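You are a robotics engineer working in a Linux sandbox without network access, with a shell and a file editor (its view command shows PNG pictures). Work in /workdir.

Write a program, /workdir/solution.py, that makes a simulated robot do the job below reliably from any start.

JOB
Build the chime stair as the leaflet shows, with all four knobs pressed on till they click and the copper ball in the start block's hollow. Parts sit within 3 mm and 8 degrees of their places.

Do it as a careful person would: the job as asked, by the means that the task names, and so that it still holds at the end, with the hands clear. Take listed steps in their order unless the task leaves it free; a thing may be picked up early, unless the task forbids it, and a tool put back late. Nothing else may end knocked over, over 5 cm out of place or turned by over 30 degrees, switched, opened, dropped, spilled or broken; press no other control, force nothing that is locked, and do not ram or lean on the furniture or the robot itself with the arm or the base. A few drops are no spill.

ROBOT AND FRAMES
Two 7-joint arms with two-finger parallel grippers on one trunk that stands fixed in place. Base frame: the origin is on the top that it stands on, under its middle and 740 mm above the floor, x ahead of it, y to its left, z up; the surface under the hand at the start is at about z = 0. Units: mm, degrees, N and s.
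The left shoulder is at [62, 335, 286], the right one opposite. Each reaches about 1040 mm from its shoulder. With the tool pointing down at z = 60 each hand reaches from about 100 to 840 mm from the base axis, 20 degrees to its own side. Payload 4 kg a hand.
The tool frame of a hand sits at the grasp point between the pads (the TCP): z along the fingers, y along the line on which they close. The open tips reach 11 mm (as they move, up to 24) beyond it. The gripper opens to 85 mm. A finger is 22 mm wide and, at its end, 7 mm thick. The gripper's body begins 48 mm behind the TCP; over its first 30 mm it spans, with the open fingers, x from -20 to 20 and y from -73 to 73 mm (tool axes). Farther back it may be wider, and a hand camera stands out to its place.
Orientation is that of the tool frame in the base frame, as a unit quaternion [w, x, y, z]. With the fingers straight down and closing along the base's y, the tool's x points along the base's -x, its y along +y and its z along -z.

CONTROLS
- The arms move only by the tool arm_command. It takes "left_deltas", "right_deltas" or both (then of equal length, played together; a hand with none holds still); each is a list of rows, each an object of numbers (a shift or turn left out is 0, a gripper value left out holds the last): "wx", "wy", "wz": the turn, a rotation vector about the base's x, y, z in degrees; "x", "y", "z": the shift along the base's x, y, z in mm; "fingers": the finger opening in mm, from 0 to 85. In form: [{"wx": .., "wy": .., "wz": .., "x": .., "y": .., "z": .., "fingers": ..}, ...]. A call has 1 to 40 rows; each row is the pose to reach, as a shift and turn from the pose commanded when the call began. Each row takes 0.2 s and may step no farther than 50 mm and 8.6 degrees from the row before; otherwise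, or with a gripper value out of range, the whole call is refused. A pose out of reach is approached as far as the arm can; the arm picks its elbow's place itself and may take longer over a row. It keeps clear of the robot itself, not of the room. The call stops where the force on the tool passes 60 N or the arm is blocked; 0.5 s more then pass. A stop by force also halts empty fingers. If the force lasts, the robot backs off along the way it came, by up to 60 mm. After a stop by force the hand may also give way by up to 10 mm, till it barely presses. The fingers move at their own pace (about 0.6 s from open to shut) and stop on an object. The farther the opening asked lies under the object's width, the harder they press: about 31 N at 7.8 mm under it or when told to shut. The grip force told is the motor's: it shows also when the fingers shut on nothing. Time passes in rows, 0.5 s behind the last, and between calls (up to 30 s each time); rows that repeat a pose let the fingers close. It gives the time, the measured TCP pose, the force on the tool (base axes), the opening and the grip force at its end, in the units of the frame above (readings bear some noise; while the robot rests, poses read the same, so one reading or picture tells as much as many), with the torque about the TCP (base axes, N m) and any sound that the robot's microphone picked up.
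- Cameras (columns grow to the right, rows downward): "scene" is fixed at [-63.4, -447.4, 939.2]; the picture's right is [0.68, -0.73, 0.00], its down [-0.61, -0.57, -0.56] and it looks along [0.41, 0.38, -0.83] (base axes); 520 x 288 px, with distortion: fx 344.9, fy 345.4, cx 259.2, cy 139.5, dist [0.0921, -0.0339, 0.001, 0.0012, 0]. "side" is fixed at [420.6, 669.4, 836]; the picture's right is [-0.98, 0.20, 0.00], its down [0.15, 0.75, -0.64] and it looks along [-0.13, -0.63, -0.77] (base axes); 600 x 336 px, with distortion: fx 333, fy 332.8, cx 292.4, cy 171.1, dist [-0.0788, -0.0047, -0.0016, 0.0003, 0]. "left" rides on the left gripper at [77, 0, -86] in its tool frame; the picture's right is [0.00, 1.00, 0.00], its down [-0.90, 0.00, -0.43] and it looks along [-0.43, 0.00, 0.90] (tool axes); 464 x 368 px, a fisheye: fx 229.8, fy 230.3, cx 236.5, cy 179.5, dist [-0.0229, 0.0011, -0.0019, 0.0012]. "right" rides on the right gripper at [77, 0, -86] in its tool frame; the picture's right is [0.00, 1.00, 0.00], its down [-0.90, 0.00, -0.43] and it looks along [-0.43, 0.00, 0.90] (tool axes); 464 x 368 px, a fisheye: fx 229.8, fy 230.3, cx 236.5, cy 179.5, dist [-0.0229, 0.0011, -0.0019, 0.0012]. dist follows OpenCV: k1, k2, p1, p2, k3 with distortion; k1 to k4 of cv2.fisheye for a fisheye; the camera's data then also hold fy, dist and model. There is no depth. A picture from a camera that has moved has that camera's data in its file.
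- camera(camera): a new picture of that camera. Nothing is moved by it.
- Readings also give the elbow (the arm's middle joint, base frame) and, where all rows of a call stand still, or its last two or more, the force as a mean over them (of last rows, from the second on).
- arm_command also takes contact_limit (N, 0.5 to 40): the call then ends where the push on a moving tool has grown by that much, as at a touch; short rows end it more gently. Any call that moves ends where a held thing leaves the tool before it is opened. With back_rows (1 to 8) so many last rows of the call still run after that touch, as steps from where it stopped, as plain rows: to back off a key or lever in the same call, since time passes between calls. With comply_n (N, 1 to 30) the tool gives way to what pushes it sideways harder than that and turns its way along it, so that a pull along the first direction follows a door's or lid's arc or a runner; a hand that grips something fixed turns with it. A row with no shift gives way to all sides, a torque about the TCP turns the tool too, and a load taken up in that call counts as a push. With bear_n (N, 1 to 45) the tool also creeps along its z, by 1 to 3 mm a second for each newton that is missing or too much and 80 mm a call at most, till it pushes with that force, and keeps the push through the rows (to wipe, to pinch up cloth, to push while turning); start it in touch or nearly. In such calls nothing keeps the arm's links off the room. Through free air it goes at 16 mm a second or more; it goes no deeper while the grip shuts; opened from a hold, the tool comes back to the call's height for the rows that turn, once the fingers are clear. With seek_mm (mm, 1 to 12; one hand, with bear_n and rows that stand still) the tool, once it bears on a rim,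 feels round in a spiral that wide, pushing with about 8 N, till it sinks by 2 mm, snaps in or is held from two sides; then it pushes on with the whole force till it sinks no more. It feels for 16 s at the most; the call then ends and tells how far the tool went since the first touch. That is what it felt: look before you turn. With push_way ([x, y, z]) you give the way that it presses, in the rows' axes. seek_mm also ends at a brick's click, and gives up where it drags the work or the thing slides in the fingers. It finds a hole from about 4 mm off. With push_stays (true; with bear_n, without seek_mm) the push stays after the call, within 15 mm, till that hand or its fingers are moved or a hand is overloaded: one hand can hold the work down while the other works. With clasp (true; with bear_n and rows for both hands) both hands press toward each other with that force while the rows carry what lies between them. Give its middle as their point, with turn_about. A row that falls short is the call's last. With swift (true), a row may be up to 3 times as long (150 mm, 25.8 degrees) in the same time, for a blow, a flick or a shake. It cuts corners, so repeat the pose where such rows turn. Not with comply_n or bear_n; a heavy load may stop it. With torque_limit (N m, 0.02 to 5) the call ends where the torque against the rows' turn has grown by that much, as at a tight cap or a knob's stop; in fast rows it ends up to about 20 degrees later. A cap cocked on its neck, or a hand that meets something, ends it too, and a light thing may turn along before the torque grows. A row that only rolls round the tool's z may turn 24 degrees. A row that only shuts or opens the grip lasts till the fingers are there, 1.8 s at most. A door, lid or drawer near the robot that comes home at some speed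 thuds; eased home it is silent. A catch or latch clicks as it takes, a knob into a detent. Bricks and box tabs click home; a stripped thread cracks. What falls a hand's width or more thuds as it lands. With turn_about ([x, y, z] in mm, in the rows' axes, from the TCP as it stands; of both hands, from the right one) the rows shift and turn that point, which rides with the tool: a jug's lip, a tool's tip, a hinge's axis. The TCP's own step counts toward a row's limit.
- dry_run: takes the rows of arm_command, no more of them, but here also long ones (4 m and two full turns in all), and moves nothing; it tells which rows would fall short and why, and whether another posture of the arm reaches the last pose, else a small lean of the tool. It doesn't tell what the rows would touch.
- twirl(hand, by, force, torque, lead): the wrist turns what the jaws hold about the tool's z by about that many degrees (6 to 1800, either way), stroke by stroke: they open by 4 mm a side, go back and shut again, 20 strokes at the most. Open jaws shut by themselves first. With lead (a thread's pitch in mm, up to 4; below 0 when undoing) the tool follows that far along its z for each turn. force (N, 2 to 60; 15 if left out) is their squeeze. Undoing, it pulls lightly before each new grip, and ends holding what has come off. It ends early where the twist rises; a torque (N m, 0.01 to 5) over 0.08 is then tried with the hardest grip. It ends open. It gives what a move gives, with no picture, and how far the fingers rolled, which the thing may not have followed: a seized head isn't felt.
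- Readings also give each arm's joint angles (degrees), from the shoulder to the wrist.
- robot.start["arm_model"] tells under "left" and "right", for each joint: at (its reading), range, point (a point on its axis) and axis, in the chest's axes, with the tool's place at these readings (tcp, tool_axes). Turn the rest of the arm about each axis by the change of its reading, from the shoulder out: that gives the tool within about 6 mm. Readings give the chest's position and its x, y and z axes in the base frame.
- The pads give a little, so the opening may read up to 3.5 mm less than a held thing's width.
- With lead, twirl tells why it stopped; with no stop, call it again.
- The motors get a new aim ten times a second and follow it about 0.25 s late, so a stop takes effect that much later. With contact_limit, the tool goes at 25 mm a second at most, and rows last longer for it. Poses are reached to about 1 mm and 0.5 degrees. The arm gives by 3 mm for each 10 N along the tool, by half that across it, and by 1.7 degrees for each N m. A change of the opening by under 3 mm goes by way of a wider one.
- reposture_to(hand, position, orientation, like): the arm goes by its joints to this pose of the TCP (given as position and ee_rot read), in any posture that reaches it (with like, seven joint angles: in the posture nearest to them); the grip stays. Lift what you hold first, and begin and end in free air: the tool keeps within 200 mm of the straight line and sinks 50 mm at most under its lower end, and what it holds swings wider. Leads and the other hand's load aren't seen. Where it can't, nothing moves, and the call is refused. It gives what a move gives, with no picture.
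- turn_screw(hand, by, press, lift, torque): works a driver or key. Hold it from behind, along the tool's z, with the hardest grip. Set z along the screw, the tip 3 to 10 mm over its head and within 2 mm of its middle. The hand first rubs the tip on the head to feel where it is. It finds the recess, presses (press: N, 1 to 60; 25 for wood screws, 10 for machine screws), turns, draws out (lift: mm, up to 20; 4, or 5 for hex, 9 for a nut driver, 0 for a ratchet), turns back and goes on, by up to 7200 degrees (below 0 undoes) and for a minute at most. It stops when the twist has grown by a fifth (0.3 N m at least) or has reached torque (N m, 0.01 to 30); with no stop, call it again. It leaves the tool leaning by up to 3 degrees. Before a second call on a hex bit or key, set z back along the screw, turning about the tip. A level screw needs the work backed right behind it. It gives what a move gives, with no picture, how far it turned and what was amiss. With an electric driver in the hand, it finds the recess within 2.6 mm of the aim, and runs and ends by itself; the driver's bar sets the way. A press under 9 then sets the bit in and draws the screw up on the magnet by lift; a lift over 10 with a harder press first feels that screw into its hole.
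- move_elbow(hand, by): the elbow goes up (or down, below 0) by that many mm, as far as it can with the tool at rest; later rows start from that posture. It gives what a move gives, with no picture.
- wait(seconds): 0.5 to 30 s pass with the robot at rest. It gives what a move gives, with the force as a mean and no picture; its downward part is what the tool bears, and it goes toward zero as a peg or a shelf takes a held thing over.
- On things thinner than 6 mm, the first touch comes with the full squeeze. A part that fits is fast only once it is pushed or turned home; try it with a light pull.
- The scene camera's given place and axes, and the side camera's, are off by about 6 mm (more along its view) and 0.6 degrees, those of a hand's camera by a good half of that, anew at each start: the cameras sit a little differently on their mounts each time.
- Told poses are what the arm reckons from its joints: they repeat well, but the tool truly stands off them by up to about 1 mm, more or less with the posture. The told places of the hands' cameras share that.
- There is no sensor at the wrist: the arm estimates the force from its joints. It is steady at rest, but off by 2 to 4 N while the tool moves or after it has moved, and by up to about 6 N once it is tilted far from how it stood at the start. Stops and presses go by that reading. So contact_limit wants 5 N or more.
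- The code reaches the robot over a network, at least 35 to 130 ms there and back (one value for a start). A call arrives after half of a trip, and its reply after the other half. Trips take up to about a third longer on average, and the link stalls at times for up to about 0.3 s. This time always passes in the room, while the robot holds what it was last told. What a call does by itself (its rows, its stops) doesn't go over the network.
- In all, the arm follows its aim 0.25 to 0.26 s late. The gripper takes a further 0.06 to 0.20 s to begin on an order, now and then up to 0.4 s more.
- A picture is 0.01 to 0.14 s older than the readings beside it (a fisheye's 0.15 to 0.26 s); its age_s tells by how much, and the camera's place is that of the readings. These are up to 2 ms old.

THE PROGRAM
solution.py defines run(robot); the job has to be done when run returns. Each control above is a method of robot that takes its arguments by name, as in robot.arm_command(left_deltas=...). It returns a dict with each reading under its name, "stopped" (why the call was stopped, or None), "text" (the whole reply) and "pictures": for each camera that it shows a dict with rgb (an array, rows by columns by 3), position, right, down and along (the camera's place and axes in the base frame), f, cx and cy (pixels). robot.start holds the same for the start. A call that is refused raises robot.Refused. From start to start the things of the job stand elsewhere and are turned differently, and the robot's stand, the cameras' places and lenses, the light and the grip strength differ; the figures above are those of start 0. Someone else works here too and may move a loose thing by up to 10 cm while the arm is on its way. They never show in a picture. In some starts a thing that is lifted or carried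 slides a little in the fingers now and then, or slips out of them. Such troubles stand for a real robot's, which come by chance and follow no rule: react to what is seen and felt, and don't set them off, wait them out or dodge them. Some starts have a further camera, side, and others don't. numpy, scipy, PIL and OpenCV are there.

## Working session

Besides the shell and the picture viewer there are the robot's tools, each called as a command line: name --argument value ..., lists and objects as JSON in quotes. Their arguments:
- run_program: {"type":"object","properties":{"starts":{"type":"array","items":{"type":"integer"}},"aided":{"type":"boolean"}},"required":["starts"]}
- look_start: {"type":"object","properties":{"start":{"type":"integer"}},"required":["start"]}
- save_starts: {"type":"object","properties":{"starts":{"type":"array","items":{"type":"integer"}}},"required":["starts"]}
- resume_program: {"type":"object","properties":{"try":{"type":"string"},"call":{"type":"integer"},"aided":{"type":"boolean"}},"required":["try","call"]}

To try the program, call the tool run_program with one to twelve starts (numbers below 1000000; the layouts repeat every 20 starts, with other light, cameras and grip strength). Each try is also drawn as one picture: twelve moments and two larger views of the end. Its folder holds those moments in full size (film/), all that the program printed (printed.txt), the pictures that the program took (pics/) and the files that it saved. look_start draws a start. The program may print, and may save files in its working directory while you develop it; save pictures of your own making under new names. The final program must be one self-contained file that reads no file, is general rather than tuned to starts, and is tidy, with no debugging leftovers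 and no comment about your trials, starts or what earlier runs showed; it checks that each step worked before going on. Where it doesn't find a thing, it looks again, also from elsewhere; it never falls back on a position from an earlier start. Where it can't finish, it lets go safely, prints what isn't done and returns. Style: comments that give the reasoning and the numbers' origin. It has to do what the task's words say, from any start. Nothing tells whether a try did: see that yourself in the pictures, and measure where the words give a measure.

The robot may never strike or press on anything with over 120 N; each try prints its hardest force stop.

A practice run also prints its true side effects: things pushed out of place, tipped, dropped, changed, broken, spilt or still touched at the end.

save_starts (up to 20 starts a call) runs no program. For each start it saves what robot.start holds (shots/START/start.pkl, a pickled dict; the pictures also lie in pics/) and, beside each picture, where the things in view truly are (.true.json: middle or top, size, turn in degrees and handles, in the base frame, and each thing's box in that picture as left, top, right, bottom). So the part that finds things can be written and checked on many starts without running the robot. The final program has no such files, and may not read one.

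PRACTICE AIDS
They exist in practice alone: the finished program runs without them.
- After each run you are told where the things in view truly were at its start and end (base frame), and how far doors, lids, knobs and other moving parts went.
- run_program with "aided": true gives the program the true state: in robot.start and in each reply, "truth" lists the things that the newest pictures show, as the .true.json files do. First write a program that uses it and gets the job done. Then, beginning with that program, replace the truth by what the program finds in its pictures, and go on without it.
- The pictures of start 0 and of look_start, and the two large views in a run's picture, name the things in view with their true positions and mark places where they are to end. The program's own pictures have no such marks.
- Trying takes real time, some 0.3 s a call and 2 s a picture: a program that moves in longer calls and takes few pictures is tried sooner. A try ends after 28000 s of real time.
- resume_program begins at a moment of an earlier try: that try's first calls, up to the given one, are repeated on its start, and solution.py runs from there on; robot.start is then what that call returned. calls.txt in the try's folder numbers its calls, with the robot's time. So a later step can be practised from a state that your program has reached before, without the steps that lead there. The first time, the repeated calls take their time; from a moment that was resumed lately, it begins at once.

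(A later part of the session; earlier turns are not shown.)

```bash
cd /workdir && cat src/a_frames.py src/b_shapes.py src/c_vision.py
```

```text
"""Build the chime stair with two arms and their hand cameras.

Every part is an edge model. It is found by sweeping that model over the pictures and
measured by fitting it to their edges. Just above its seat, the held part and the work are
measured in one picture, so that the errors of arm and camera cancel; force does the rest.

Lengths are in mm, angles in degrees, forces in N. Poses are 4 x 4 matrices. The parts'
sizes were measured by fitting these same models to close pictures from many sides.
"""
import collections
import contextlib
import copy
import functools
import itertools
import math
import re

import cv2
import numpy as np
from numpy.linalg import inv, norm
from scipy.spatial.transform import Rotation


# ---------------------------------------------------------------- poses

X, Y, Z = np.eye(3)


def placed(position, rotation):
    T = np.eye(4)
    T[:3, :3], T[:3, 3] = rotation.as_matrix(), position
    return T


def pose(x=0.0, y=0.0, z=0.0, wx=0.0, wy=0.0, wz=0.0):
    """The pose with this shift and this rotation vector."""
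    return placed((x, y, z), Rotation.from_rotvec([wx, wy, wz], degrees=True))


def numbers(T):
    """The inverse of pose()."""
    return np.r_[T[:3, 3], Rotation.from_matrix(T[:3, :3]).as_rotvec(degrees=True)]


def apply(T, points):
    return np.asarray(points, float) @ T[:3, :3].T + T[:3, 3]


def raised(T, height):
    return pose(z=height) @ T


def bearing(vector):
    """The direction of a vector, seen from above."""
    return math.degrees(math.atan2(vector[1], vector[0]))


def heading(T):
    return bearing(T[:3, 0])


def levelled(T, z):
    return pose(T[0, 3], T[1, 3], z, wz=heading(T))


def apart(A, B):
    """The level distance between two poses."""
    return norm(A[:2, 3] - B[:2, 3])


def turned(A, B):
    """The angle between two poses."""
    return norm(numbers(inv(A) @ B)[3:])


def tilt(T):
    return math.degrees(math.acos(np.clip(T[2, 2], -1, 1)))


def stood(up):
    """The shortest turn that makes the direction `up` point upward."""
    axis = unit(np.cross(up, Z) + 1e-6 * Y)
    return pose(0, 0, 0, *axis * math.degrees(math.acos(np.clip(unit(up)[2], -1, 1))))


def turns_about(point, *vectors):
    """No turn, and the turns by these rotation vectors about a point."""
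    return [pose(*point, *vector) @ pose(*-np.array(point)) for vector in [(0, 0, 0), *vectors]]


def by_first(entry):
    return entry[0]


def wrap(angle):
    return (angle + 180) % 360 - 180


def unit(v):
    return v / (norm(v, axis=-1, keepdims=True) + 1e-12)


def spoke(angle):
    return np.array([math.cos(math.radians(angle)), math.sin(math.radians(angle)), 0.0])


# ---------------------------------------------------------------- shapes

# An edge lies between a face and its neighbour. An OUTLINE shows while just one of the two is
# turned to the camera, a CREASE while both are, and a RIM whenever the face is. The light comes
# from above, so the last two need one face that is turned more upward than the other.
OUTLINE, RIM, CREASE = -1, 0, 1

# Tints: the mix of red, green and blue in which a face stands out from what is beside it.
LIGHT = (0.33, 0.33, 0.33)
DARK = (-0.33, -0.33, -0.33)
PLANK = (1.0, 0.0, -0.3)
WOOD = (0.8, 0.0, -0.8)
GREEN = (-0.5, 1.0, -0.5)
COPPER = (1.0, -0.2, -0.8)


class Shape:
    """Points on a thing's edges, for the cameras, and boxes that fill it, for hiding and
    for collisions. The origin is under its middle. It looks the same after `period` degrees."""

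    def __init__(self, period=360, convex=False, long=None):
        self.period = period
        self.long = long                    # its long axis, if it is longer than the fingers open
        self.convex = convex                # if so, it can't hide an edge that faces the camera
        self.edges = np.zeros((0, 13))      # point, face's normal, neighbour's normal, tint, kind
        self.solids = []                    # (pose, half sizes)
        self.hue = None                     # in degrees, where only its colour tells it from others

    def dot(self, point, face, neighbour, tint, kind):
        self.edges = np.vstack([self.edges, np.r_[point, face, neighbour, tint, kind]])

    def line(self, a, b, face, neighbour, tint, kind, spacing=3.0):
        a, b = np.asarray(a, float), np.asarray(b, float)
        count = max(1, round(norm(b - a) / spacing) - 1)
        for k in range(1, count + 1):
            self.dot(a + (b - a) * k / (count + 1), face, neighbour, tint, kind)

    def rectangle(self, T, a, b, tint, kind, hollow=False, inset=0.0, spacing=3.0):
        """The edge of a face 2a by 2b in the xy plane of T, or of a hollow in that plane."""
        for out, along, far, half in ((X, Y, a, b), (Y, X, b, a)):
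            for s in (-1, 1):
                ends = apply(T, [s * far * out + e * (half - inset) * along for e in (-1, 1)])
                outward = T[:3, :3] @ out * (-s if hollow else s)
                self.line(*ends, T[:3, 2], outward, tint, kind, spacing)

    def ring(self, centre, radius, tint, kind, hollow=False, count=16):
        for out in map(spoke, np.arange(count) * 360 / count):
            self.dot(centre + radius * out, Z, -out if hollow else out, tint, kind)

    def solid(self, xs, ys, zs, T=np.eye(4)):
        spans = np.array([xs, ys, zs], float)
        self.solids.append((T @ pose(*spans.mean(1)), np.ptp(spans, axis=1) / 2))

    def brick(self, a, b, height, tint, kinds):
        """The edges of a box 2a by 2b that stands on the origin."""
        for kind in kinds:
            self.rectangle(pose(z=height), a, b, tint, kind)
            self.rectangle(pose(wx=180), a, b, tint, kind)
            for u, v in itertools.product((-X, X), (-Y, Y)):
                self.line(a * u + b * v, a * u + b * v + height * Z, u, v, tint, kind)

    def wall(self, x, y, radius, bottom, top, tint, spacing=2.5):
        """The outline of an upright cylinder, as that of a prism of 24 sides."""
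        for angle in range(0, 360, 15):
            low, high = (np.array([x, y, z]) + radius * spoke(angle) for z in (bottom, top))
            self.line(low, high, spoke(angle + 7.5), spoke(angle - 7.5), tint, OUTLINE, spacing)

    def drum(self, x, y, radius, bottom, top, tint=None):
        """An upright cylinder. Its solid is a prism of 4 or 8 sides; with a tint, it has edges."""
        if radius < 4:
            self.solid((x - radius, x + radius), (y - radius, y + radius), (bottom, top))
        else:
            a, b = radius * 0.92, radius * 0.38
            for angle in (0, 45, 90, 135):
                self.solid((-a, a), (-b, b), (bottom, top), pose(x, y, wz=angle))
        if tint is not None:
            self.wall(x, y, radius, bottom, top, tint)
            self.ring((x, y, top), radius, tint, OUTLINE, count=24)
            for out in map(spoke, range(0, 360, 15)):
                self.dot((x, y, bottom) + radius * out, out, -Z, tint, OUTLINE)

    def add(self, other, T):
        """Make another shape, at T, a piece of this one."""
        edges = other.edges.copy()
        edges[:, :3] = apply(T, edges[:, :3])
        for k in (3, 6):
            edges[:, k:k + 3] = edges[:, k:k + 3] @ T[:3, :3].T
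        self.edges = np.vstack([self.edges, edges])
        self.solids += [(T @ S, half) for S, half in other.solids]

    def turned_to(self, sight, up):
        """The edges that the light brings out. The face that comes first is, for an outline, the
        one turned more towards `sight`, and for a crease the one turned more upward."""
        edges = self.edges.copy()
        kind, fold = edges[:, 12], edges[:, 3:6] - edges[:, 6:9]
        swap = (kind == OUTLINE) & ((sight * fold).sum(1) < 0) | (kind == CREASE) & (fold @ up < 0)
        edges[swap, 3:9] = np.roll(edges[swap, 3:9], 3, axis=1)
        return edges[(kind == OUTLINE) | (edges[:, 3:6] @ up > 0.3)]

    def facing(self, eye, up):
        """The edge points that show from `eye`, if nothing is in the way."""
        edges = self.turned_to(eye - self.edges[:, :3], up)
        face, neighbour = (((eye - edges[:, :3]) * edges[:, k:k + 3]).sum(1) for k in (3, 6))
        return edges[(face > 0) & (neighbour * edges[:, 12] >= 0)]

    def lying(self, up):
        """The pose in which it lies on the origin with its direction `up` upward."""
        T = stood(up)
        x, y, _ = apply(T, self.middle)
        return pose(-x, -y, -apply(T, self.edges[:, :3])[:, 2].min()) @ T

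    def middle(self):
        return (self.skin.min(0) + self.skin.max(0)) / 2

    def skin(self):
        """Points all over the solids, close together on the small ones."""
        points = []
        for T, half in self.solids:
            spacing = np.clip(half.min(), 4, 12)
            axes = [np.linspace(-h, h, 2 + int(2 * h / spacing)) for h in half]
            grid = np.stack(np.meshgrid(*axes), -1).reshape(-1, 3)
            points.append(apply(T, grid[(np.abs(grid) > half - 1e-6).any(1)]))
        return np.vstack(points)


class Sphere(Shape):
    def __init__(self, radius, tint):
        super().__init__(period=0, convex=True)
        self.radius = radius
        self.ring((0, 0, radius), radius, tint, RIM, count=24)
        self.drum(0, 0, radius, 0, 2 * radius)

    def facing(self, eye, up):
        """A ball's outline is the ring that lies across the line of sight. Its outermost
        0.45 mm mirror the surroundings and so lose their colour."""
        sight = unit(eye - self.radius * Z)
        across = unit(np.cross(sight, [0.6, 0.8, 0.0]))
        edges = self.edges.copy()
        edges[:, 6:9] = self.edges[:, 6:8] @ np.array([across, np.cross(sight, across)])
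        edges[:, 3:6] = sight
        edges[:, :3] = self.radius * Z + (self.radius - 0.45) * edges[:, 6:9]
        return edges


BASE_TOP = 22.0
SEAT = 16.0             # height of the floors of grooves and pockets
TRAY_FLOOR, TRAY_RIM, RAILS = 4.0, 10.5, 13.0
CLIPS = 88.5            # the stringers wait 27 to either side of this line on their tray
STEP = 27.0             # length of a stringer's step; each is 8 lower than the last
WASHER = 2.0            # a bar rests on washers this high
GROOVES = [pose(0, s * 35.3, SEAT, wz=-s * 4.88) for s in (-1, 1)]
BAR_LENGTHS = (150.0, 141.6, 133.6, 122.5, 115.7, 106.1)
BAR_COLOURS = {         # hue and tint
    'red': (2, (1.0, -0.5, -0.5)), 'orange': (27, (0.8, 0.0, -0.8)),
    'yellow': (53, (0.5, 0.5, -1.0)), 'green': (136, (-0.8, 0.8, 0.0)),
    'blue': (220, (-0.8, 0.0, 0.8)), 'purple': (272, (0.2, -0.9, 0.7))}
EYES = (np.array([-98.0, 0, 57]), np.array([98.0, 0, 0]))       # undersides of a fence's eyes
EYE_HEIGHT = 14.0
EYE_FACES = [pose(*eye + EYE_HEIGHT * Z) for eye in EYES] + [pose(*eye, wy=180) for eye in EYES]
RAIL = pose(z=35.6, wy=16.2)        # the middle of a fence's rail, with x along it
POST = 21.8             # a post stands this high over its collar
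HOLLOW = 3.0            # depth of the ball's hollow


def step_top(k):
    return 64.0 - 8 * k


def base_shape():
    """x runs from START to END; the grooves draw together towards END."""
    shape = Shape()
    top = pose(z=BASE_TOP)
    shape.rectangle(top, 134.5, 74.5, PLANK, RIM, inset=6, spacing=5)
    for groove in GROOVES:
        shape.rectangle(raised(groove, BASE_TOP - SEAT), 81.5, 6.35, PLANK, RIM, hollow=True)
    shape.rectangle(top @ pose(-106), 22.4, 25.45, PLANK, RIM, hollow=True)
    shape.rectangle(top @ pose(106), 21.4, 25.45, PLANK, RIM, hollow=True)
    shape.solid((-135, 135), (-75, 75), (0, BASE_TOP))
    return shape


def stringer_shape():
    """x runs from the high end to the low one."""
    shape = Shape(long=X)
    for k in range(6):
        top, a, b = step_top(k), (k - 3) * STEP, (k - 2) * STEP
        pin = (k - 2.5) * 27.1
        shape.solid((a, b), (-6, 6), (0, top))
        shape.drum(pin, 0, 1.7, top, top + 12)
        shape.ring((pin, 0, top + WASHER), 5.0, DARK, OUTLINE, count=12)
        shape.ring((pin, 0, top), 5.0, DARK, CREASE, count=12)
        for side in (-Y, Y):
            shape.line((a, 0, top) + 6 * side, (b, 0, top) + 6 * side, Z, side, WOOD, OUTLINE)
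            shape.line((a, 0, top) + 6 * side, (b, 0, top) + 6 * side, Z, side, PLANK, CREASE)
            shape.line((a, 0, 0) + 6 * side, (b, 0, 0) + 6 * side, side, -Z, WOOD, OUTLINE, 7)
            shape.line((b, 0, top - 8) + 6 * side, (b, 0, top) + 6 * side, side, X, WOOD, OUTLINE, 2)
        shape.line((b, -6, top), (b, 6, top), Z, X, PLANK, CREASE, 2)
    for end, top in ((-X, step_top(0)), (X, step_top(5))):
        foot = 81 * end
        shape.line(foot - 6 * Y, foot + 6 * Y, end, -Z, WOOD, OUTLINE, 2)
        shape.line(foot + (0, -6, top), foot + (0, 6, top), Z, end, WOOD, OUTLINE, 2)
        for side in (-Y, Y):
            shape.line(foot + 6 * side, foot + 6 * side + top * Z, end, side, WOOD, OUTLINE)
    shape.line((-81, -6, step_top(0)), (-81, 6, step_top(0)), Z, -X, PLANK, CREASE, 2)
    return shape


def bar_shape(k, hue, tint):
    """The bar for step k; it is long along y, and its holes match the pins on that step."""
    shape = Shape(period=180, long=Y)
    shape.hue, half = hue, BAR_LENGTHS[k] / 2
    shape.brick(11, half, 5, tint, [OUTLINE])
    shape.solid((-11, 11), (-half, half), (0, 5))
    holes = Shape()
    for s in (-1, 1):
        holes.ring((0, s * (35.35 - (k - 2.5) * 2.305), 0), 2.55, DARK, RIM, count=12)
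    for face in (pose(z=5), pose(wy=180)):
        shape.add(holes, face)
    return shape


def add_posts(shape, x, foot, collar):
    """Two posts, each with a collar on which a fence's eye rests."""
    for y in (-16, 16):
        shape.drum(x, y, 7, foot, collar)
        shape.ring((x, y, collar), 7, LIGHT, RIM)
        shape.drum(x, y, 3, collar, collar + POST - 1)
        shape.wall(x, y, 3, collar, collar + POST - 1, LIGHT)
        shape.ring((x, y, collar + POST - 0.5), 2.8, LIGHT, OUTLINE, count=12)


def block_shape():
    shape = Shape()
    shape.brick(22, 25, 78, LIGHT, [OUTLINE, CREASE])
    shape.solid((-22, 22), (-25, 25), (0, 78))
    shape.ring((-12, 0, 78), 6.6, LIGHT, RIM, hollow=True)
    add_posts(shape, 8, 78, 84.7)
    return shape


def box_shape():
    shape = Shape()
    shape.brick(21, 25, 25, LIGHT, [OUTLINE, CREASE])
    shape.rectangle(pose(z=25), 18, 22, LIGHT, RIM, hollow=True)
    for s in (-1, 1):
        shape.solid((s * 18, s * 21), (-25, 25), (0, 25))
        shape.solid((-21, 21), (s * 22, s * 25), (0, 25))
    shape.solid((-21, 21), (-25, 25), (0, 3))
    add_posts(shape, -8, 3, 27.7)
    return shape


def fence_shape():
    """Two eyes and, between them, a square rail."""
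    shape, hole, rail = Shape(long=X), Shape(), Shape()
    hole.ring((0, 0, 0), 3.4, GREEN, RIM, hollow=True, count=12)
    for x, y, z in EYES:
        shape.drum(x, y, 7, z, z + EYE_HEIGHT, GREEN)
    for face in EYE_FACES:
        shape.add(hole, face)
    for u, v, kind in itertools.product((-Y, Y), (-Z, Z), (OUTLINE, CREASE)):
< truncated lines 370-564 >
...elf.frame = self.prior = T @ pivot
        self.spread = np.array(spread, float)

    @property
    def T(self):
        return self.frame @ inv(self.pivot)

    def strayed(self):
        return numbers(inv(self.prior) @ self.frame)


class View:
    """A picture of a hand's fisheye camera."""

    def __init__(self, picture, tcp, mount, gap):
        self.focal = np.array([picture['f'], picture['fy']])
        self.middle = np.array([picture['cx'], picture['cy']])
        self.distortion = np.array(picture['dist'], float)
        # The camera's axes are told more finely than the tool's; the place is the tool's.
        axes = np.array([picture['right'], picture['down'], picture['along']]).T
        self.tool = placed(tcp, Rotation.from_matrix(axes @ CAMERA[:3, :3].T))
        self.mount = mount                  # how the camera truly sits, against its told place
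        self.error = Guess(np.eye(4), [0.4] * 3 + [0.08] * 3)       # the arm's own error here
        rgb = np.asarray(picture['rgb'], np.float32)
        self.light = rgb * rgb / 255        # blurred edges are even-sided only in linear light
        self.log = np.log(rgb + 8)          # steps in this don't depend on lamp or colour cast
        self.free = self.free_area(gap)

    @property
    def T(self):
        return self.tool @ CAMERA @ self.error.T @ self.mount.T

    @property
    def eye(self):
        return self.T[:3, 3]

    def project(self, points):
        q = apply(inv(self.T), points)
        r = np.hypot(q[..., 0], q[..., 1]) + 1e-9
        angle = np.arctan2(r, q[..., 2])
        bent = angle * np.polyval(np.r_[self.distortion[::-1], 1], angle * angle)
        return q[..., :2] * (bent / r)[..., None] * self.focal + self.middle

    def free_area(self, gap):
        """The pixels inside the lens's circle that don't show the hand itself."""
        free = np.zeros(self.log.shape[:2], np.uint8)
        cv2.circle(free, tuple(int(v) for v in self.middle), int(1.05 * self.focal[0]), 1, -1)
        free[:3] = free[-3:] = free[:, :3] = free[:, -3:] = 0
        corners = np.array(list(itertools.product((-1, 0, 1), repeat=3)))
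        for T, half in hand_shape(round(gap)).solids[:9]:
            pixels = self.project(apply(self.tool @ T, corners * half))
            cv2.fillConvexPoly(free, cv2.convexHull(pixels.round().astype(np.int32)), 0)
        return cv2.erode(free, np.ones((7, 7), np.uint8))

    def sample(self, image, pixels, mode=cv2.INTER_LINEAR):
        if not pixels.size:
            return np.zeros(pixels.shape[:2] + image.shape[2:])
        return cv2.remap(image, pixels.astype(np.float32), None, mode)

    def shows(self, points):
        pixels = self.project(np.reshape(points, (-1, 1, 3)))
        return self.sample(self.free, pixels, cv2.INTER_NEAREST)[:, 0] > 0

    def hue_miss(self, shape, T):
        """How far the hue of a shape's middle is from what it should be. Where a channel is
        burnt out, the hue is false; so the dimmer half of the points is asked."""
        points = apply(T, shape.skin * [0.6, 0.8, 1])
        points = points[self.shows(points)]
        if len(points) < len(shape.skin) / 4:
            return math.nan
        rgb = np.sqrt(self.sample(self.light, self.project(points[:, None]))[:, 0])
        dim = np.median(rgb[rgb.max(1) <= np.median(rgb.max(1))], axis=0)
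        return abs(wrap(cv2.cvtColor(dim[None, None], cv2.COLOR_RGB2HSV)[0, 0, 0] - shape.hue))

    def shade(self, points, T, others):
        """How dark some points of a level face show, if the face is at T; None unless all of it
        is in view, and at 20 degrees or more. The even slope of the hand's shadow is taken out."""
        plane, points = points + Z, apply(T, points)
        if (unit(self.eye - points[0]) @ T[:3, 2] < 0.34 or not self.shows(points).all()
                or others.hide(points, self.eye, -0.5).any()):
            return None
        light = self.sample(self.log, self.project(points[:, None]))[:, 0].mean(1)
        return plane @ np.linalg.lstsq(plane, light, rcond=None)[0] - light

    def table_corner(self):
        """The table is bluer than the walls, by 4 to 10 percent. Ahead and to the right, find
        where that ends. None if the picture doesn't show it."""
        xs, ys = np.arange(150.0, 900, 5), np.arange(-200.0, -900, -5)
        pixels = self.project(np.dstack([*np.meshgrid(xs, ys), np.zeros((len(ys), len(xs)))]))
        blue = self.sample(self.log @ np.float32([-1, 0.5, 0.5]), pixels)
        free = self.sample(self.free, pixels, cv2.INTER_NEAREST) > 0

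        def foot(ticks, lines, masks):
            # The upper quartile of a line is the table's, even if a tray lies across most of it.
            profile = [np.percentile(line[mask], 75) if mask.sum() > 8 else math.nan
                       for line, mask in zip(lines, masks)]
            fall = np.nan_to_num(np.convolve(profile, [-1] * 6 + [1] * 6, 'valid') / 6)
            steps = np.flatnonzero(fall > 0.02)         # the last one is the wall's
            return ticks[steps[-1] + 2] if len(steps) else None

        y = foot(ys, blue[:, xs < 650], free[:, xs < 650])
        if y is None:
            return None
        rows = (ys > y + 20) & (ys < y + 250)
        x = foot(xs[xs > 600], blue[rows][:, xs > 600].T, free[rows][:, xs > 600].T)
        return None if x is None else pose(x, y)

    def find_edges(self, shape, T, others, reach):
        """Look across each visible edge of a shape, within `reach` pixels, for the step in its
        tint. Gives the points, the edges' normals in the picture, the offsets in pixels, and
        weights from 0 (no step) to 1 (a step of about a fifth of the brightness)."""
        edges = shape.facing(apply(inv(T), self.eye), T[2, :3])
        points = apply(T, edges[:, :3])
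        face, out = edges[:, 3:6] @ T[:3, :3].T, edges[:, 6:9] @ T[:3, :3].T
        pixels = self.project(points)
        along = self.project(points + unit(np.cross(face, out))) - pixels
        seen = self.shows(points) & (norm(along, axis=1) > 0.2)
        seen[seen] = ~others.hide(points[seen], self.eye, np.array([1.2, 1.2, -1.0]))
        if not shape.convex:
            seen[seen] = ~Solids([(shape, T)]).hide(points[seen], self.eye, -0.5)
        if not seen.any():
            return np.zeros((0, 3)), np.zeros((0, 2)), np.zeros(0), np.zeros(0)
        edges, points, pixels, along = edges[seen], points[seen], pixels[seen], unit(along[seen])
        normal = along[:, ::-1] * [-1, 1]
        normal *= np.sign(((self.project(points + out[seen]) - pixels) * normal).sum(1))[:, None]

        at = np.arange(-reach - 2, reach + 2.01, 0.5)
        across = pixels[:, None] + at[:, None] * normal[:, None]
        # On the shiny ball, the highlight would outweigh the outline in linear light.
        shiny = isinstance(shape, Sphere)
        image = self.log if shiny else self.light
        colour = sum(self.sample(image, across + k * along[:, None]) for k in (-1.2, 0, 1.2))
        value = (colour * edges[:, None, 9:12]).sum(2)
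        fall = value[:, :-4] + value[:, 1:-3] - value[:, 3:-1] - value[:, 4:]
        at = at[2:-2]
        peak = (fall[:, 1:-1] >= fall[:, :-2]) & (fall[:, 1:-1] > fall[:, 2:])
        liking = np.where(peak, fall[:, 1:-1] * np.exp(-(at[1:-1] / reach) ** 2), 0)
        rows, best = np.arange(len(points)), liking.argmax(1) + 1
        before, top, after = (fall[rows, best + k] for k in (-1, 0, 1))
        offset = at[best] + 0.25 * (before - after) / np.minimum(before - 2 * top + after, -1e-6)
        contrast = top / (3 if shiny else colour[rows, best + 2].mean(1) + 10)
        weight = np.clip(contrast / 0.25 - 0.15, 0, 1) * (liking.max(1) > 0)
        return points, normal, np.where(weight > 0, offset, 0), weight

    def without(self, placed):
        """The picture with the edges of these (shape, pose) pairs blanked out where they show,
        so that they can't be taken for those of something else."""
        view = copy.copy(self)
        view.free = self.free.copy()
        for k, (shape, T) in enumerate(placed):
            points, normal, offset, weight = self.find_edges(
                shape, T, Solids(placed[:k] + placed[k + 1:]), 2)
            for pixel in (self.project(points) + offset[:, None] * normal)[weight > 0.3]:
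                cv2.circle(view.free, pixel.round().astype(int).tolist(), 3, 0, -1)
        return view

    def sweep(self, shape, centre, radius, z, yaws=None, keep=4, reverse=-1.0):
        """Slide and turn a shape's level edges over the plane at height z, within a square
        round `centre`. Gives the poses that match best. A step the wrong way counts `reverse`."""
        edges = shape.turned_to(Z, Z)
        edges = edges[(edges[:, 5] > 0.05) & (edges[:, 8] < 0.3) | (edges[:, 8] < -0.95)]
        edges = edges[::1 + len(edges) // 260]
        size = norm(edges[:, :2], axis=1).max()
        cell = float(np.clip(size / 20, 1.5, 4))
        cells, rim = 2 * int(radius / cell) + 1, int(size / cell) + 2
        ticks = (np.arange(cells + 2 * rim) - rim - cells // 2) * cell
        gx, gy = np.meshgrid(centre[0] + ticks, centre[1] + ticks)
        # An edge at the foot of a side shows on the camera's side, like a crease at its top.
        foot = edges[:, 8] < -0.95
        normals = np.where(foot[:, None], edges[:, 3:5], edges[:, 6:8])
        kinds = np.where(foot, CREASE, edges[:, 12])
        slopes, answers = {}, {}

        def answer(level, tint, kind, sector):
            """Real part: the step in this direction. Imaginary part: whether it is in view."""
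            if (level, tint) not in slopes:
                pixels = self.project(np.dstack([gx, gy, np.full_like(gx, z + level)]))
                image = self.sample(self.log @ np.float32(tint), pixels)
                slopes[level, tint] = (np.gradient(cv2.GaussianBlur(image, (0, 0), 0.8)),
                                       self.sample(self.free, pixels, cv2.INTER_NEAREST) > 0)
            if (level, tint, kind, sector) not in answers:
                (dy, dx), free = slopes[level, tint]
                nx, ny, _ = spoke(sector * 22.5)
                free = free & (kind * (nx * (self.eye[0] - gx) + ny * (self.eye[1] - gy)) >= 0)
                step = np.tanh(-(nx * dx + ny * dy) / 0.08)
                step = np.maximum(step, -reverse * step)
                answers[level, tint, kind, sector] = (free * (step + 1j)).astype(np.complex64)
            return answers[level, tint, kind, sector]

        if yaws is None:
            yaws = np.arange(0, max(shape.period, 1), min(10, 80 * cell / size))
        keys = [(4 * round(e[2] / 4), tuple(e[9:12]), kind) for e, kind in zip(edges, kinds)]
        best, best_yaw = np.full((cells, cells), -1.0), np.zeros((cells, cells))
        for yaw in yaws:
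            places = (apply(pose(wz=yaw), edges[:, :3]) / cell).round().astype(int) + rim
            sectors = np.round((np.degrees(np.arctan2(*normals.T[::-1])) + yaw) / 22.5) % 16
            total = np.zeros((cells, cells), np.complex64)
            for (i, j, _), key, sector in zip(places, keys, sectors):
                total += answer(*key, sector)[j:j + cells, i:i + cells]
            score = total.real / (total.imag + 0.2 * len(edges))
            best_yaw[score > best] = yaw
            best = np.maximum(best, score)
        found = []
        for _ in range(keep):
            j, i = np.unravel_index(best.argmax(), best.shape)
            if best[j, i] > 0.15:
                found.append(pose(gx[0, i + rim], gy[j + rim, 0], z, wz=best_yaw[j, i]))
            cv2.circle(best, (int(i), int(j)), int(min(size + 3, 20) / cell), -1, -1)
        return found


def fit(views, things, others=(), reaches=(5, 3, 2, 1.5), calibrate=False):
    """Move the guesses in `things`, a list of (shape, Guess), until their edges lie on those
    in the views: robust Gauss-Newton, with a search that narrows from round to round.
    `others` are (shape, pose) pairs that may stand in the way. With `calibrate`, the camera's
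    mount and the arm's error in each view are fitted too.
    Gives for each thing the share of its visible edge points that were met; a thing of which
    little is in view gets a low share."""
    guesses = [guess for _, guess in things]
    if calibrate:
        guesses += [view.error for view in views] + list({view.mount for view in views})
    column = {guess: 6 * k for k, guess in enumerate(guesses)}
    # Blur and shadows make a thing look a little fatter or leaner than it is, which must not be
    # taken for its distance. So each gets one more unknown: that growth, of 0.3 pixels or so.
    growth = np.zeros(len(things))
    stiffness = np.concatenate([*(guess.spread for guess in guesses), growth + 0.3]) ** -2.0
    for reach in reaches:
        slopes, offsets, weights, owners = [], [], [], []
        for k, (shape, guess) in enumerate(things):
            rest = Solids([*others, *((s, g.T) for s, g in things if g is not guess)])
            for view in views:
                points, normal, offset, weight = view.find_edges(shape, guess.T, rest, reach)
                pixels = view.project(points)
                pull = np.stack([((view.project(points + 0.1 * axis) - pixels) * normal).sum(1)
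                                 for axis in (X, Y, Z)], 1) / 0.1
                slope = np.zeros((len(points), len(stiffness)))
                slope[:, k - len(things)] = 1
                for link, T, sign in ((guess, guess.frame, 1), (view.error, view.T, -1),
                                      (view.mount, view.T, -1)):
                    if link in column:
                        lever = np.radians(np.cross(points - T[:3, 3], pull))
                        slope[:, column[link]:column[link] + 6] = sign * np.hstack(
                            [pull @ T[:3, :3], lever @ T[:3, :3]])
                slopes.append(slope)
                offsets.append(offset)
                weights.append(weight)
                owners.append(np.full(len(points), k))
        J, offset, weight, owner = map(np.concatenate, (slopes, offsets, weights, owners))
        strayed = np.concatenate([*(guess.strayed() for guess in guesses), growth])
        step, miss = np.zeros(len(stiffness)), offset * 0
        for _ in range(8):
            # Neighbouring points share their errors, so each counts as good to 0.7 pixels only.
            trust = weight / (1 + (miss / max(0.4, reach / 5)) ** 2) / 0.7 ** 2
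            step = np.linalg.solve(J.T @ (J * trust[:, None]) + np.diag(stiffness),
                                   J.T @ (trust * offset) - stiffness * strayed)
            miss = offset - J @ step
        for guess in guesses:
            guess.frame = guess.frame @ pose(*step[column[guess]:column[guess] + 6])
    met = np.minimum(2 * weight, 1) * (np.abs(miss) < 0.8)
    return [met[owner == k].sum() / ((owner == k).sum() + np.clip(len(shape.edges) / 20, 8, 15))
            for k, (shape, _) in enumerate(things)]
```

```bash
cd /workdir && sed -n 255,446p src/b_shapes.py; sed -n 1,22p src/c_vision.py
```

```text
def fence_shape():
    """Two eyes and, between them, a square rail."""
    shape, hole, rail = Shape(long=X), Shape(), Shape()
    hole.ring((0, 0, 0), 3.4, GREEN, RIM, hollow=True, count=12)
    for x, y, z in EYES:
        shape.drum(x, y, 7, z, z + EYE_HEIGHT, GREEN)
    for face in EYE_FACES:
        shape.add(hole, face)
    for u, v, kind in itertools.product((-Y, Y), (-Z, Z), (OUTLINE, CREASE)):
        rail.line(4 * (u + v) - 92 * X, 4 * (u + v) + 92 * X, u, v, GREEN, kind, spacing=4)
    rail.solid((-95, 95), (-4, 4), (-4, 4))
    shape.add(rail, RAIL)
    return shape


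def fence_stand_shape():
    """The two pegs on which a fence waits; its origin is the fence's."""
    shape = Shape()
    for x, y, z in EYES:
        shape.drum(x, y, 7, -6, z - 2)
        shape.drum(x, y, 1.5, z, z + 10)
    return shape


def knob_shape():
    shape = Shape(period=0, convex=True)
    shape.drum(0, 0, 7.5, 0, 13, DARK)
    return shape


def leaflet_shape():
    """An A3 sheet on a wedge that leans it back by 30 degrees; the origin is its foot."""
    shape = Shape()
    sheet = pose(wy=-60) @ pose(148.5)
    shape.rectangle(sheet, 148.5, 210, LIGHT, RIM, spacing=10)
    shape.edges = shape.edges[shape.edges[:, 2] < 200]
    shape.solid((-148.5, 148.5), (-210, 210), (-120, 0), sheet)
    shape.solid((90, 200), (-210, 210), (0, 150))
    return shape


def walls_shape():
    """The two walls that meet at the table's far right corner."""
    shape = Shape()
    shape.solid((0, 300), (-300, 1500), (0, 1500))
    shape.solid((-1000, 300), (-300, 0), (0, 1500))
    return shape


def tray_shape():
    """A floor and a thin rim. The edges are those of the dark tray."""
    shape, a, b = Shape(period=180), 143, 148.5
    shape.rectangle(pose(z=TRAY_RIM), a, b, DARK, OUTLINE, inset=6, spacing=8)
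    shape.solid((-a, a), (-b, b), (0, TRAY_FLOOR))
    for angle, far, half in ((0, a, b), (90, b, a), (180, a, b), (270, b, a)):
        side = pose(wz=angle)
        foot = apply(side, [(far, 6 - half, 0), (far, half - 6, 0)])
        shape.line(*foot, side[:3, 0], -Z, DARK, OUTLINE, 8)
        shape.solid((far - 3, far), (-half, half), (0, TRAY_RIM), side)
    return shape


def pale_tray_shape():
    """It has two rails for the bars, and two pairs of clips for each stringer."""
    shape = tray_shape()
    for y in (-82, -41):
        shape.solid((-140, 140), (y - 3, y + 3), (0, RAILS))
    for x, y, s in itertools.product((-55, 55), (CLIPS - 27, CLIPS + 27), (-1, 1)):
        shape.solid((x - 10, x + 10), (y + 6.5 * s, y + 9.5 * s), (0, 12))
    return shape


def mounts_shape():
    """The table, the robot's trunk with its pole, and the columns of the two arms."""
    shape = Shape()
    shape.solid((-200, 1200), (-1200, 1200), (-100, 0))
    shape.drum(0, 0, 54, 0, 140)
    shape.drum(-10, 0, 35, 0, 900)
    for y in (-330, 330):
        shape.drum(60, y, 54, 0, 340)
    return shape


def link_shape(length):
    """A link is 46 in radius; the rest is the room that one arm leaves the other."""
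    shape = Shape()
    shape.drum(0, 0, 100, -60, length + 60)
    return shape


def idle_hand_shape():
    """All that a hand and its camera take up, and 35 to spare."""
    shape = Shape()
    shape.drum(0, 0, 135, -365, 25)
    return shape


def tip_reach(gap):
    """How far the finger tips stand beyond the TCP: they swing on links 57 mm long."""
    return math.sqrt(57.15 ** 2 - (gap / 2 - 5.2) ** 2) - 32.8


@functools.lru_cache(maxsize=None)
def hand_shape(gap):
    """Gripper, camera and wrist, in the tool's frame; the last two with 5 mm to spare."""
    shape = Shape()
    tip, pad = tip_reach(gap), gap / 2
    for s in (-1, 1):
        shape.solid((-11, 11), (s * pad, s * (pad + 7)), (tip - 6, tip))
        shape.solid((-11, 11), (s * pad, s * (pad + 13.5)), (tip - 40, tip - 6))
        shape.solid((-16, 16), (s * (pad + 3), s * (pad + 27)), (tip - 62, tip - 36))
        shape.solid((-20, 20), (s * (pad / 2 + 4), s * (pad / 2 + 50)), (-60, tip - 58))
    shape.solid((-20, 20), (-73, 73), (-85, -55))
    shape.solid((-61, 103), (-27, 27), (-127, -79))
    shape.solid((-53, 85), (-53, 53), (-177, -133))
    shape.drum(0, 0, 46, -133, -80)
    shape.drum(0, 0, 51, -365, -133)
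    return shape


class Solids:
    """The solids of several (shape, pose) pairs, ready for tests with many points."""

    def __init__(self, placed):
        solids = [(T @ S, half) for shape, T in placed for S, half in shape.solids]
        self.centre = np.array([T[:3, 3] for T, _ in solids]).reshape(-1, 3)
        self.axes = np.array([T[:3, :3] for T, _ in solids]).reshape(-1, 3, 3)
        self.half = np.array([half for _, half in solids]).reshape(-1, 3)

    def near(self, low, high):
        """Those that may reach into the box between two corners."""
        extent = np.einsum('kij,kj->ki', np.abs(self.axes), self.half)
        some = ((self.centre + extent > low) & (self.centre - extent < high)).all(1)
        return self.centre[some, None], self.axes[some], self.half[some, None]

    def clearance(self, points, enough):
        """The least distance from the points to a solid (below 0: inside), up to `enough`."""
        least = enough
        for centre, axes, half in zip(*self.near(points.min(0) - enough, points.max(0) + enough)):
            out = np.abs((points - centre) @ axes) - half
            worst = out.max(1)
            close = worst < least
            if close.any():
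                outside = norm(np.maximum(out[close], 0), axis=1)
                least = min(least, (outside + np.minimum(worst[close], 0)).min())
        return least

    def hide(self, points, eye, margin):
        """Which points are hidden from `eye` by a solid that is grown by `margin`."""
        ends = np.vstack([points, eye])
        centre, axes, half = self.near(ends.min(0) - 2, ends.max(0) + 2)
        start = (points - centre) @ axes
        way = (eye - centre) @ axes - start + 1e-9
        a, b = (-half - margin - start) / way, (half + margin - start) / way
        enter, leave = np.minimum(a, b).max(2), np.maximum(a, b).min(2)
        return ((enter < leave) & (leave > 0) & (enter < 1)).any(0)

    def screen(self, shape, T, eye):
        """Whether they stand in front of a good part of a shape."""
        return self.hide(apply(T, shape.skin) + Z, eye, 0.5).mean() > 0.25


class Relief:
    """A map of how high the things stand, each grown by `margin` to all sides. It leaves out
    those that are too tall to pass over."""

    CELL, FIRST = 4.0, np.array([-400.0, -1100.0])

    def __init__(self, placed, margin):
        self.heights = np.zeros((350, 550), np.float32)
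        solids = Solids(placed)
        for centre, axes, half in zip(solids.centre, solids.axes, solids.half + self.CELL / 2):
            extent = np.abs(axes) @ half
            if self.CELL < centre[2] + extent[2] < 300:
                (i0, i1), (j0, j1) = self.cells(np.array([centre - extent, centre + extent]))
                cells = np.dstack(np.mgrid[i0:i1 + 1, j0:j1 + 1]) * self.CELL + self.FIRST
                start = cells @ axes[:2] - centre @ axes        # upright lines through the cells
                a, b = ((s * half - start) / (axes[2] + 1e-9) for s in (-1, 1))
                enter, leave = np.minimum(a, b).max(2), np.maximum(a, b).min(2)
                patch = self.heights[i0:i1 + 1, j0:j1 + 1]
                patch[:] = np.maximum(patch, (leave - self.CELL / 2) * (enter < leave))
        disc = cv2.getStructuringElement(cv2.MORPH_ELLIPSE, [2 * round(margin / self.CELL) + 1] * 2)
        self.heights = cv2.dilate(self.heights, disc)

    def cells(self, points):
        cells = np.round((points[:, :2] - self.FIRST) / self.CELL).astype(int)
        return tuple(np.clip(cells, 0, np.array(self.heights.shape) - 1).T)

    def under(self, points):
        return self.heights[self.cells(points)]


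# ---------------------------------------------------------------- vision

CAMERA = pose(77, 0, -86, wy=-25.5) @ pose(wz=90)       # a hand camera, in its tool's frame


class Guess:
    """A pose to be fitted, and how far it may be off along and about the axes of `pivot`,
    a frame that rides with it."""

    def __init__(self, T, spread, pivot=np.eye(4)):
        self.pivot = pivot
        self.frame = self.prior = T @ pivot
        self.spread = np.array(spread, float)

    @property
    def T(self):
        return self.frame @ inv(self.pivot)

    def strayed(self):
        return numbers(inv(self.prior) @ self.frame)
```

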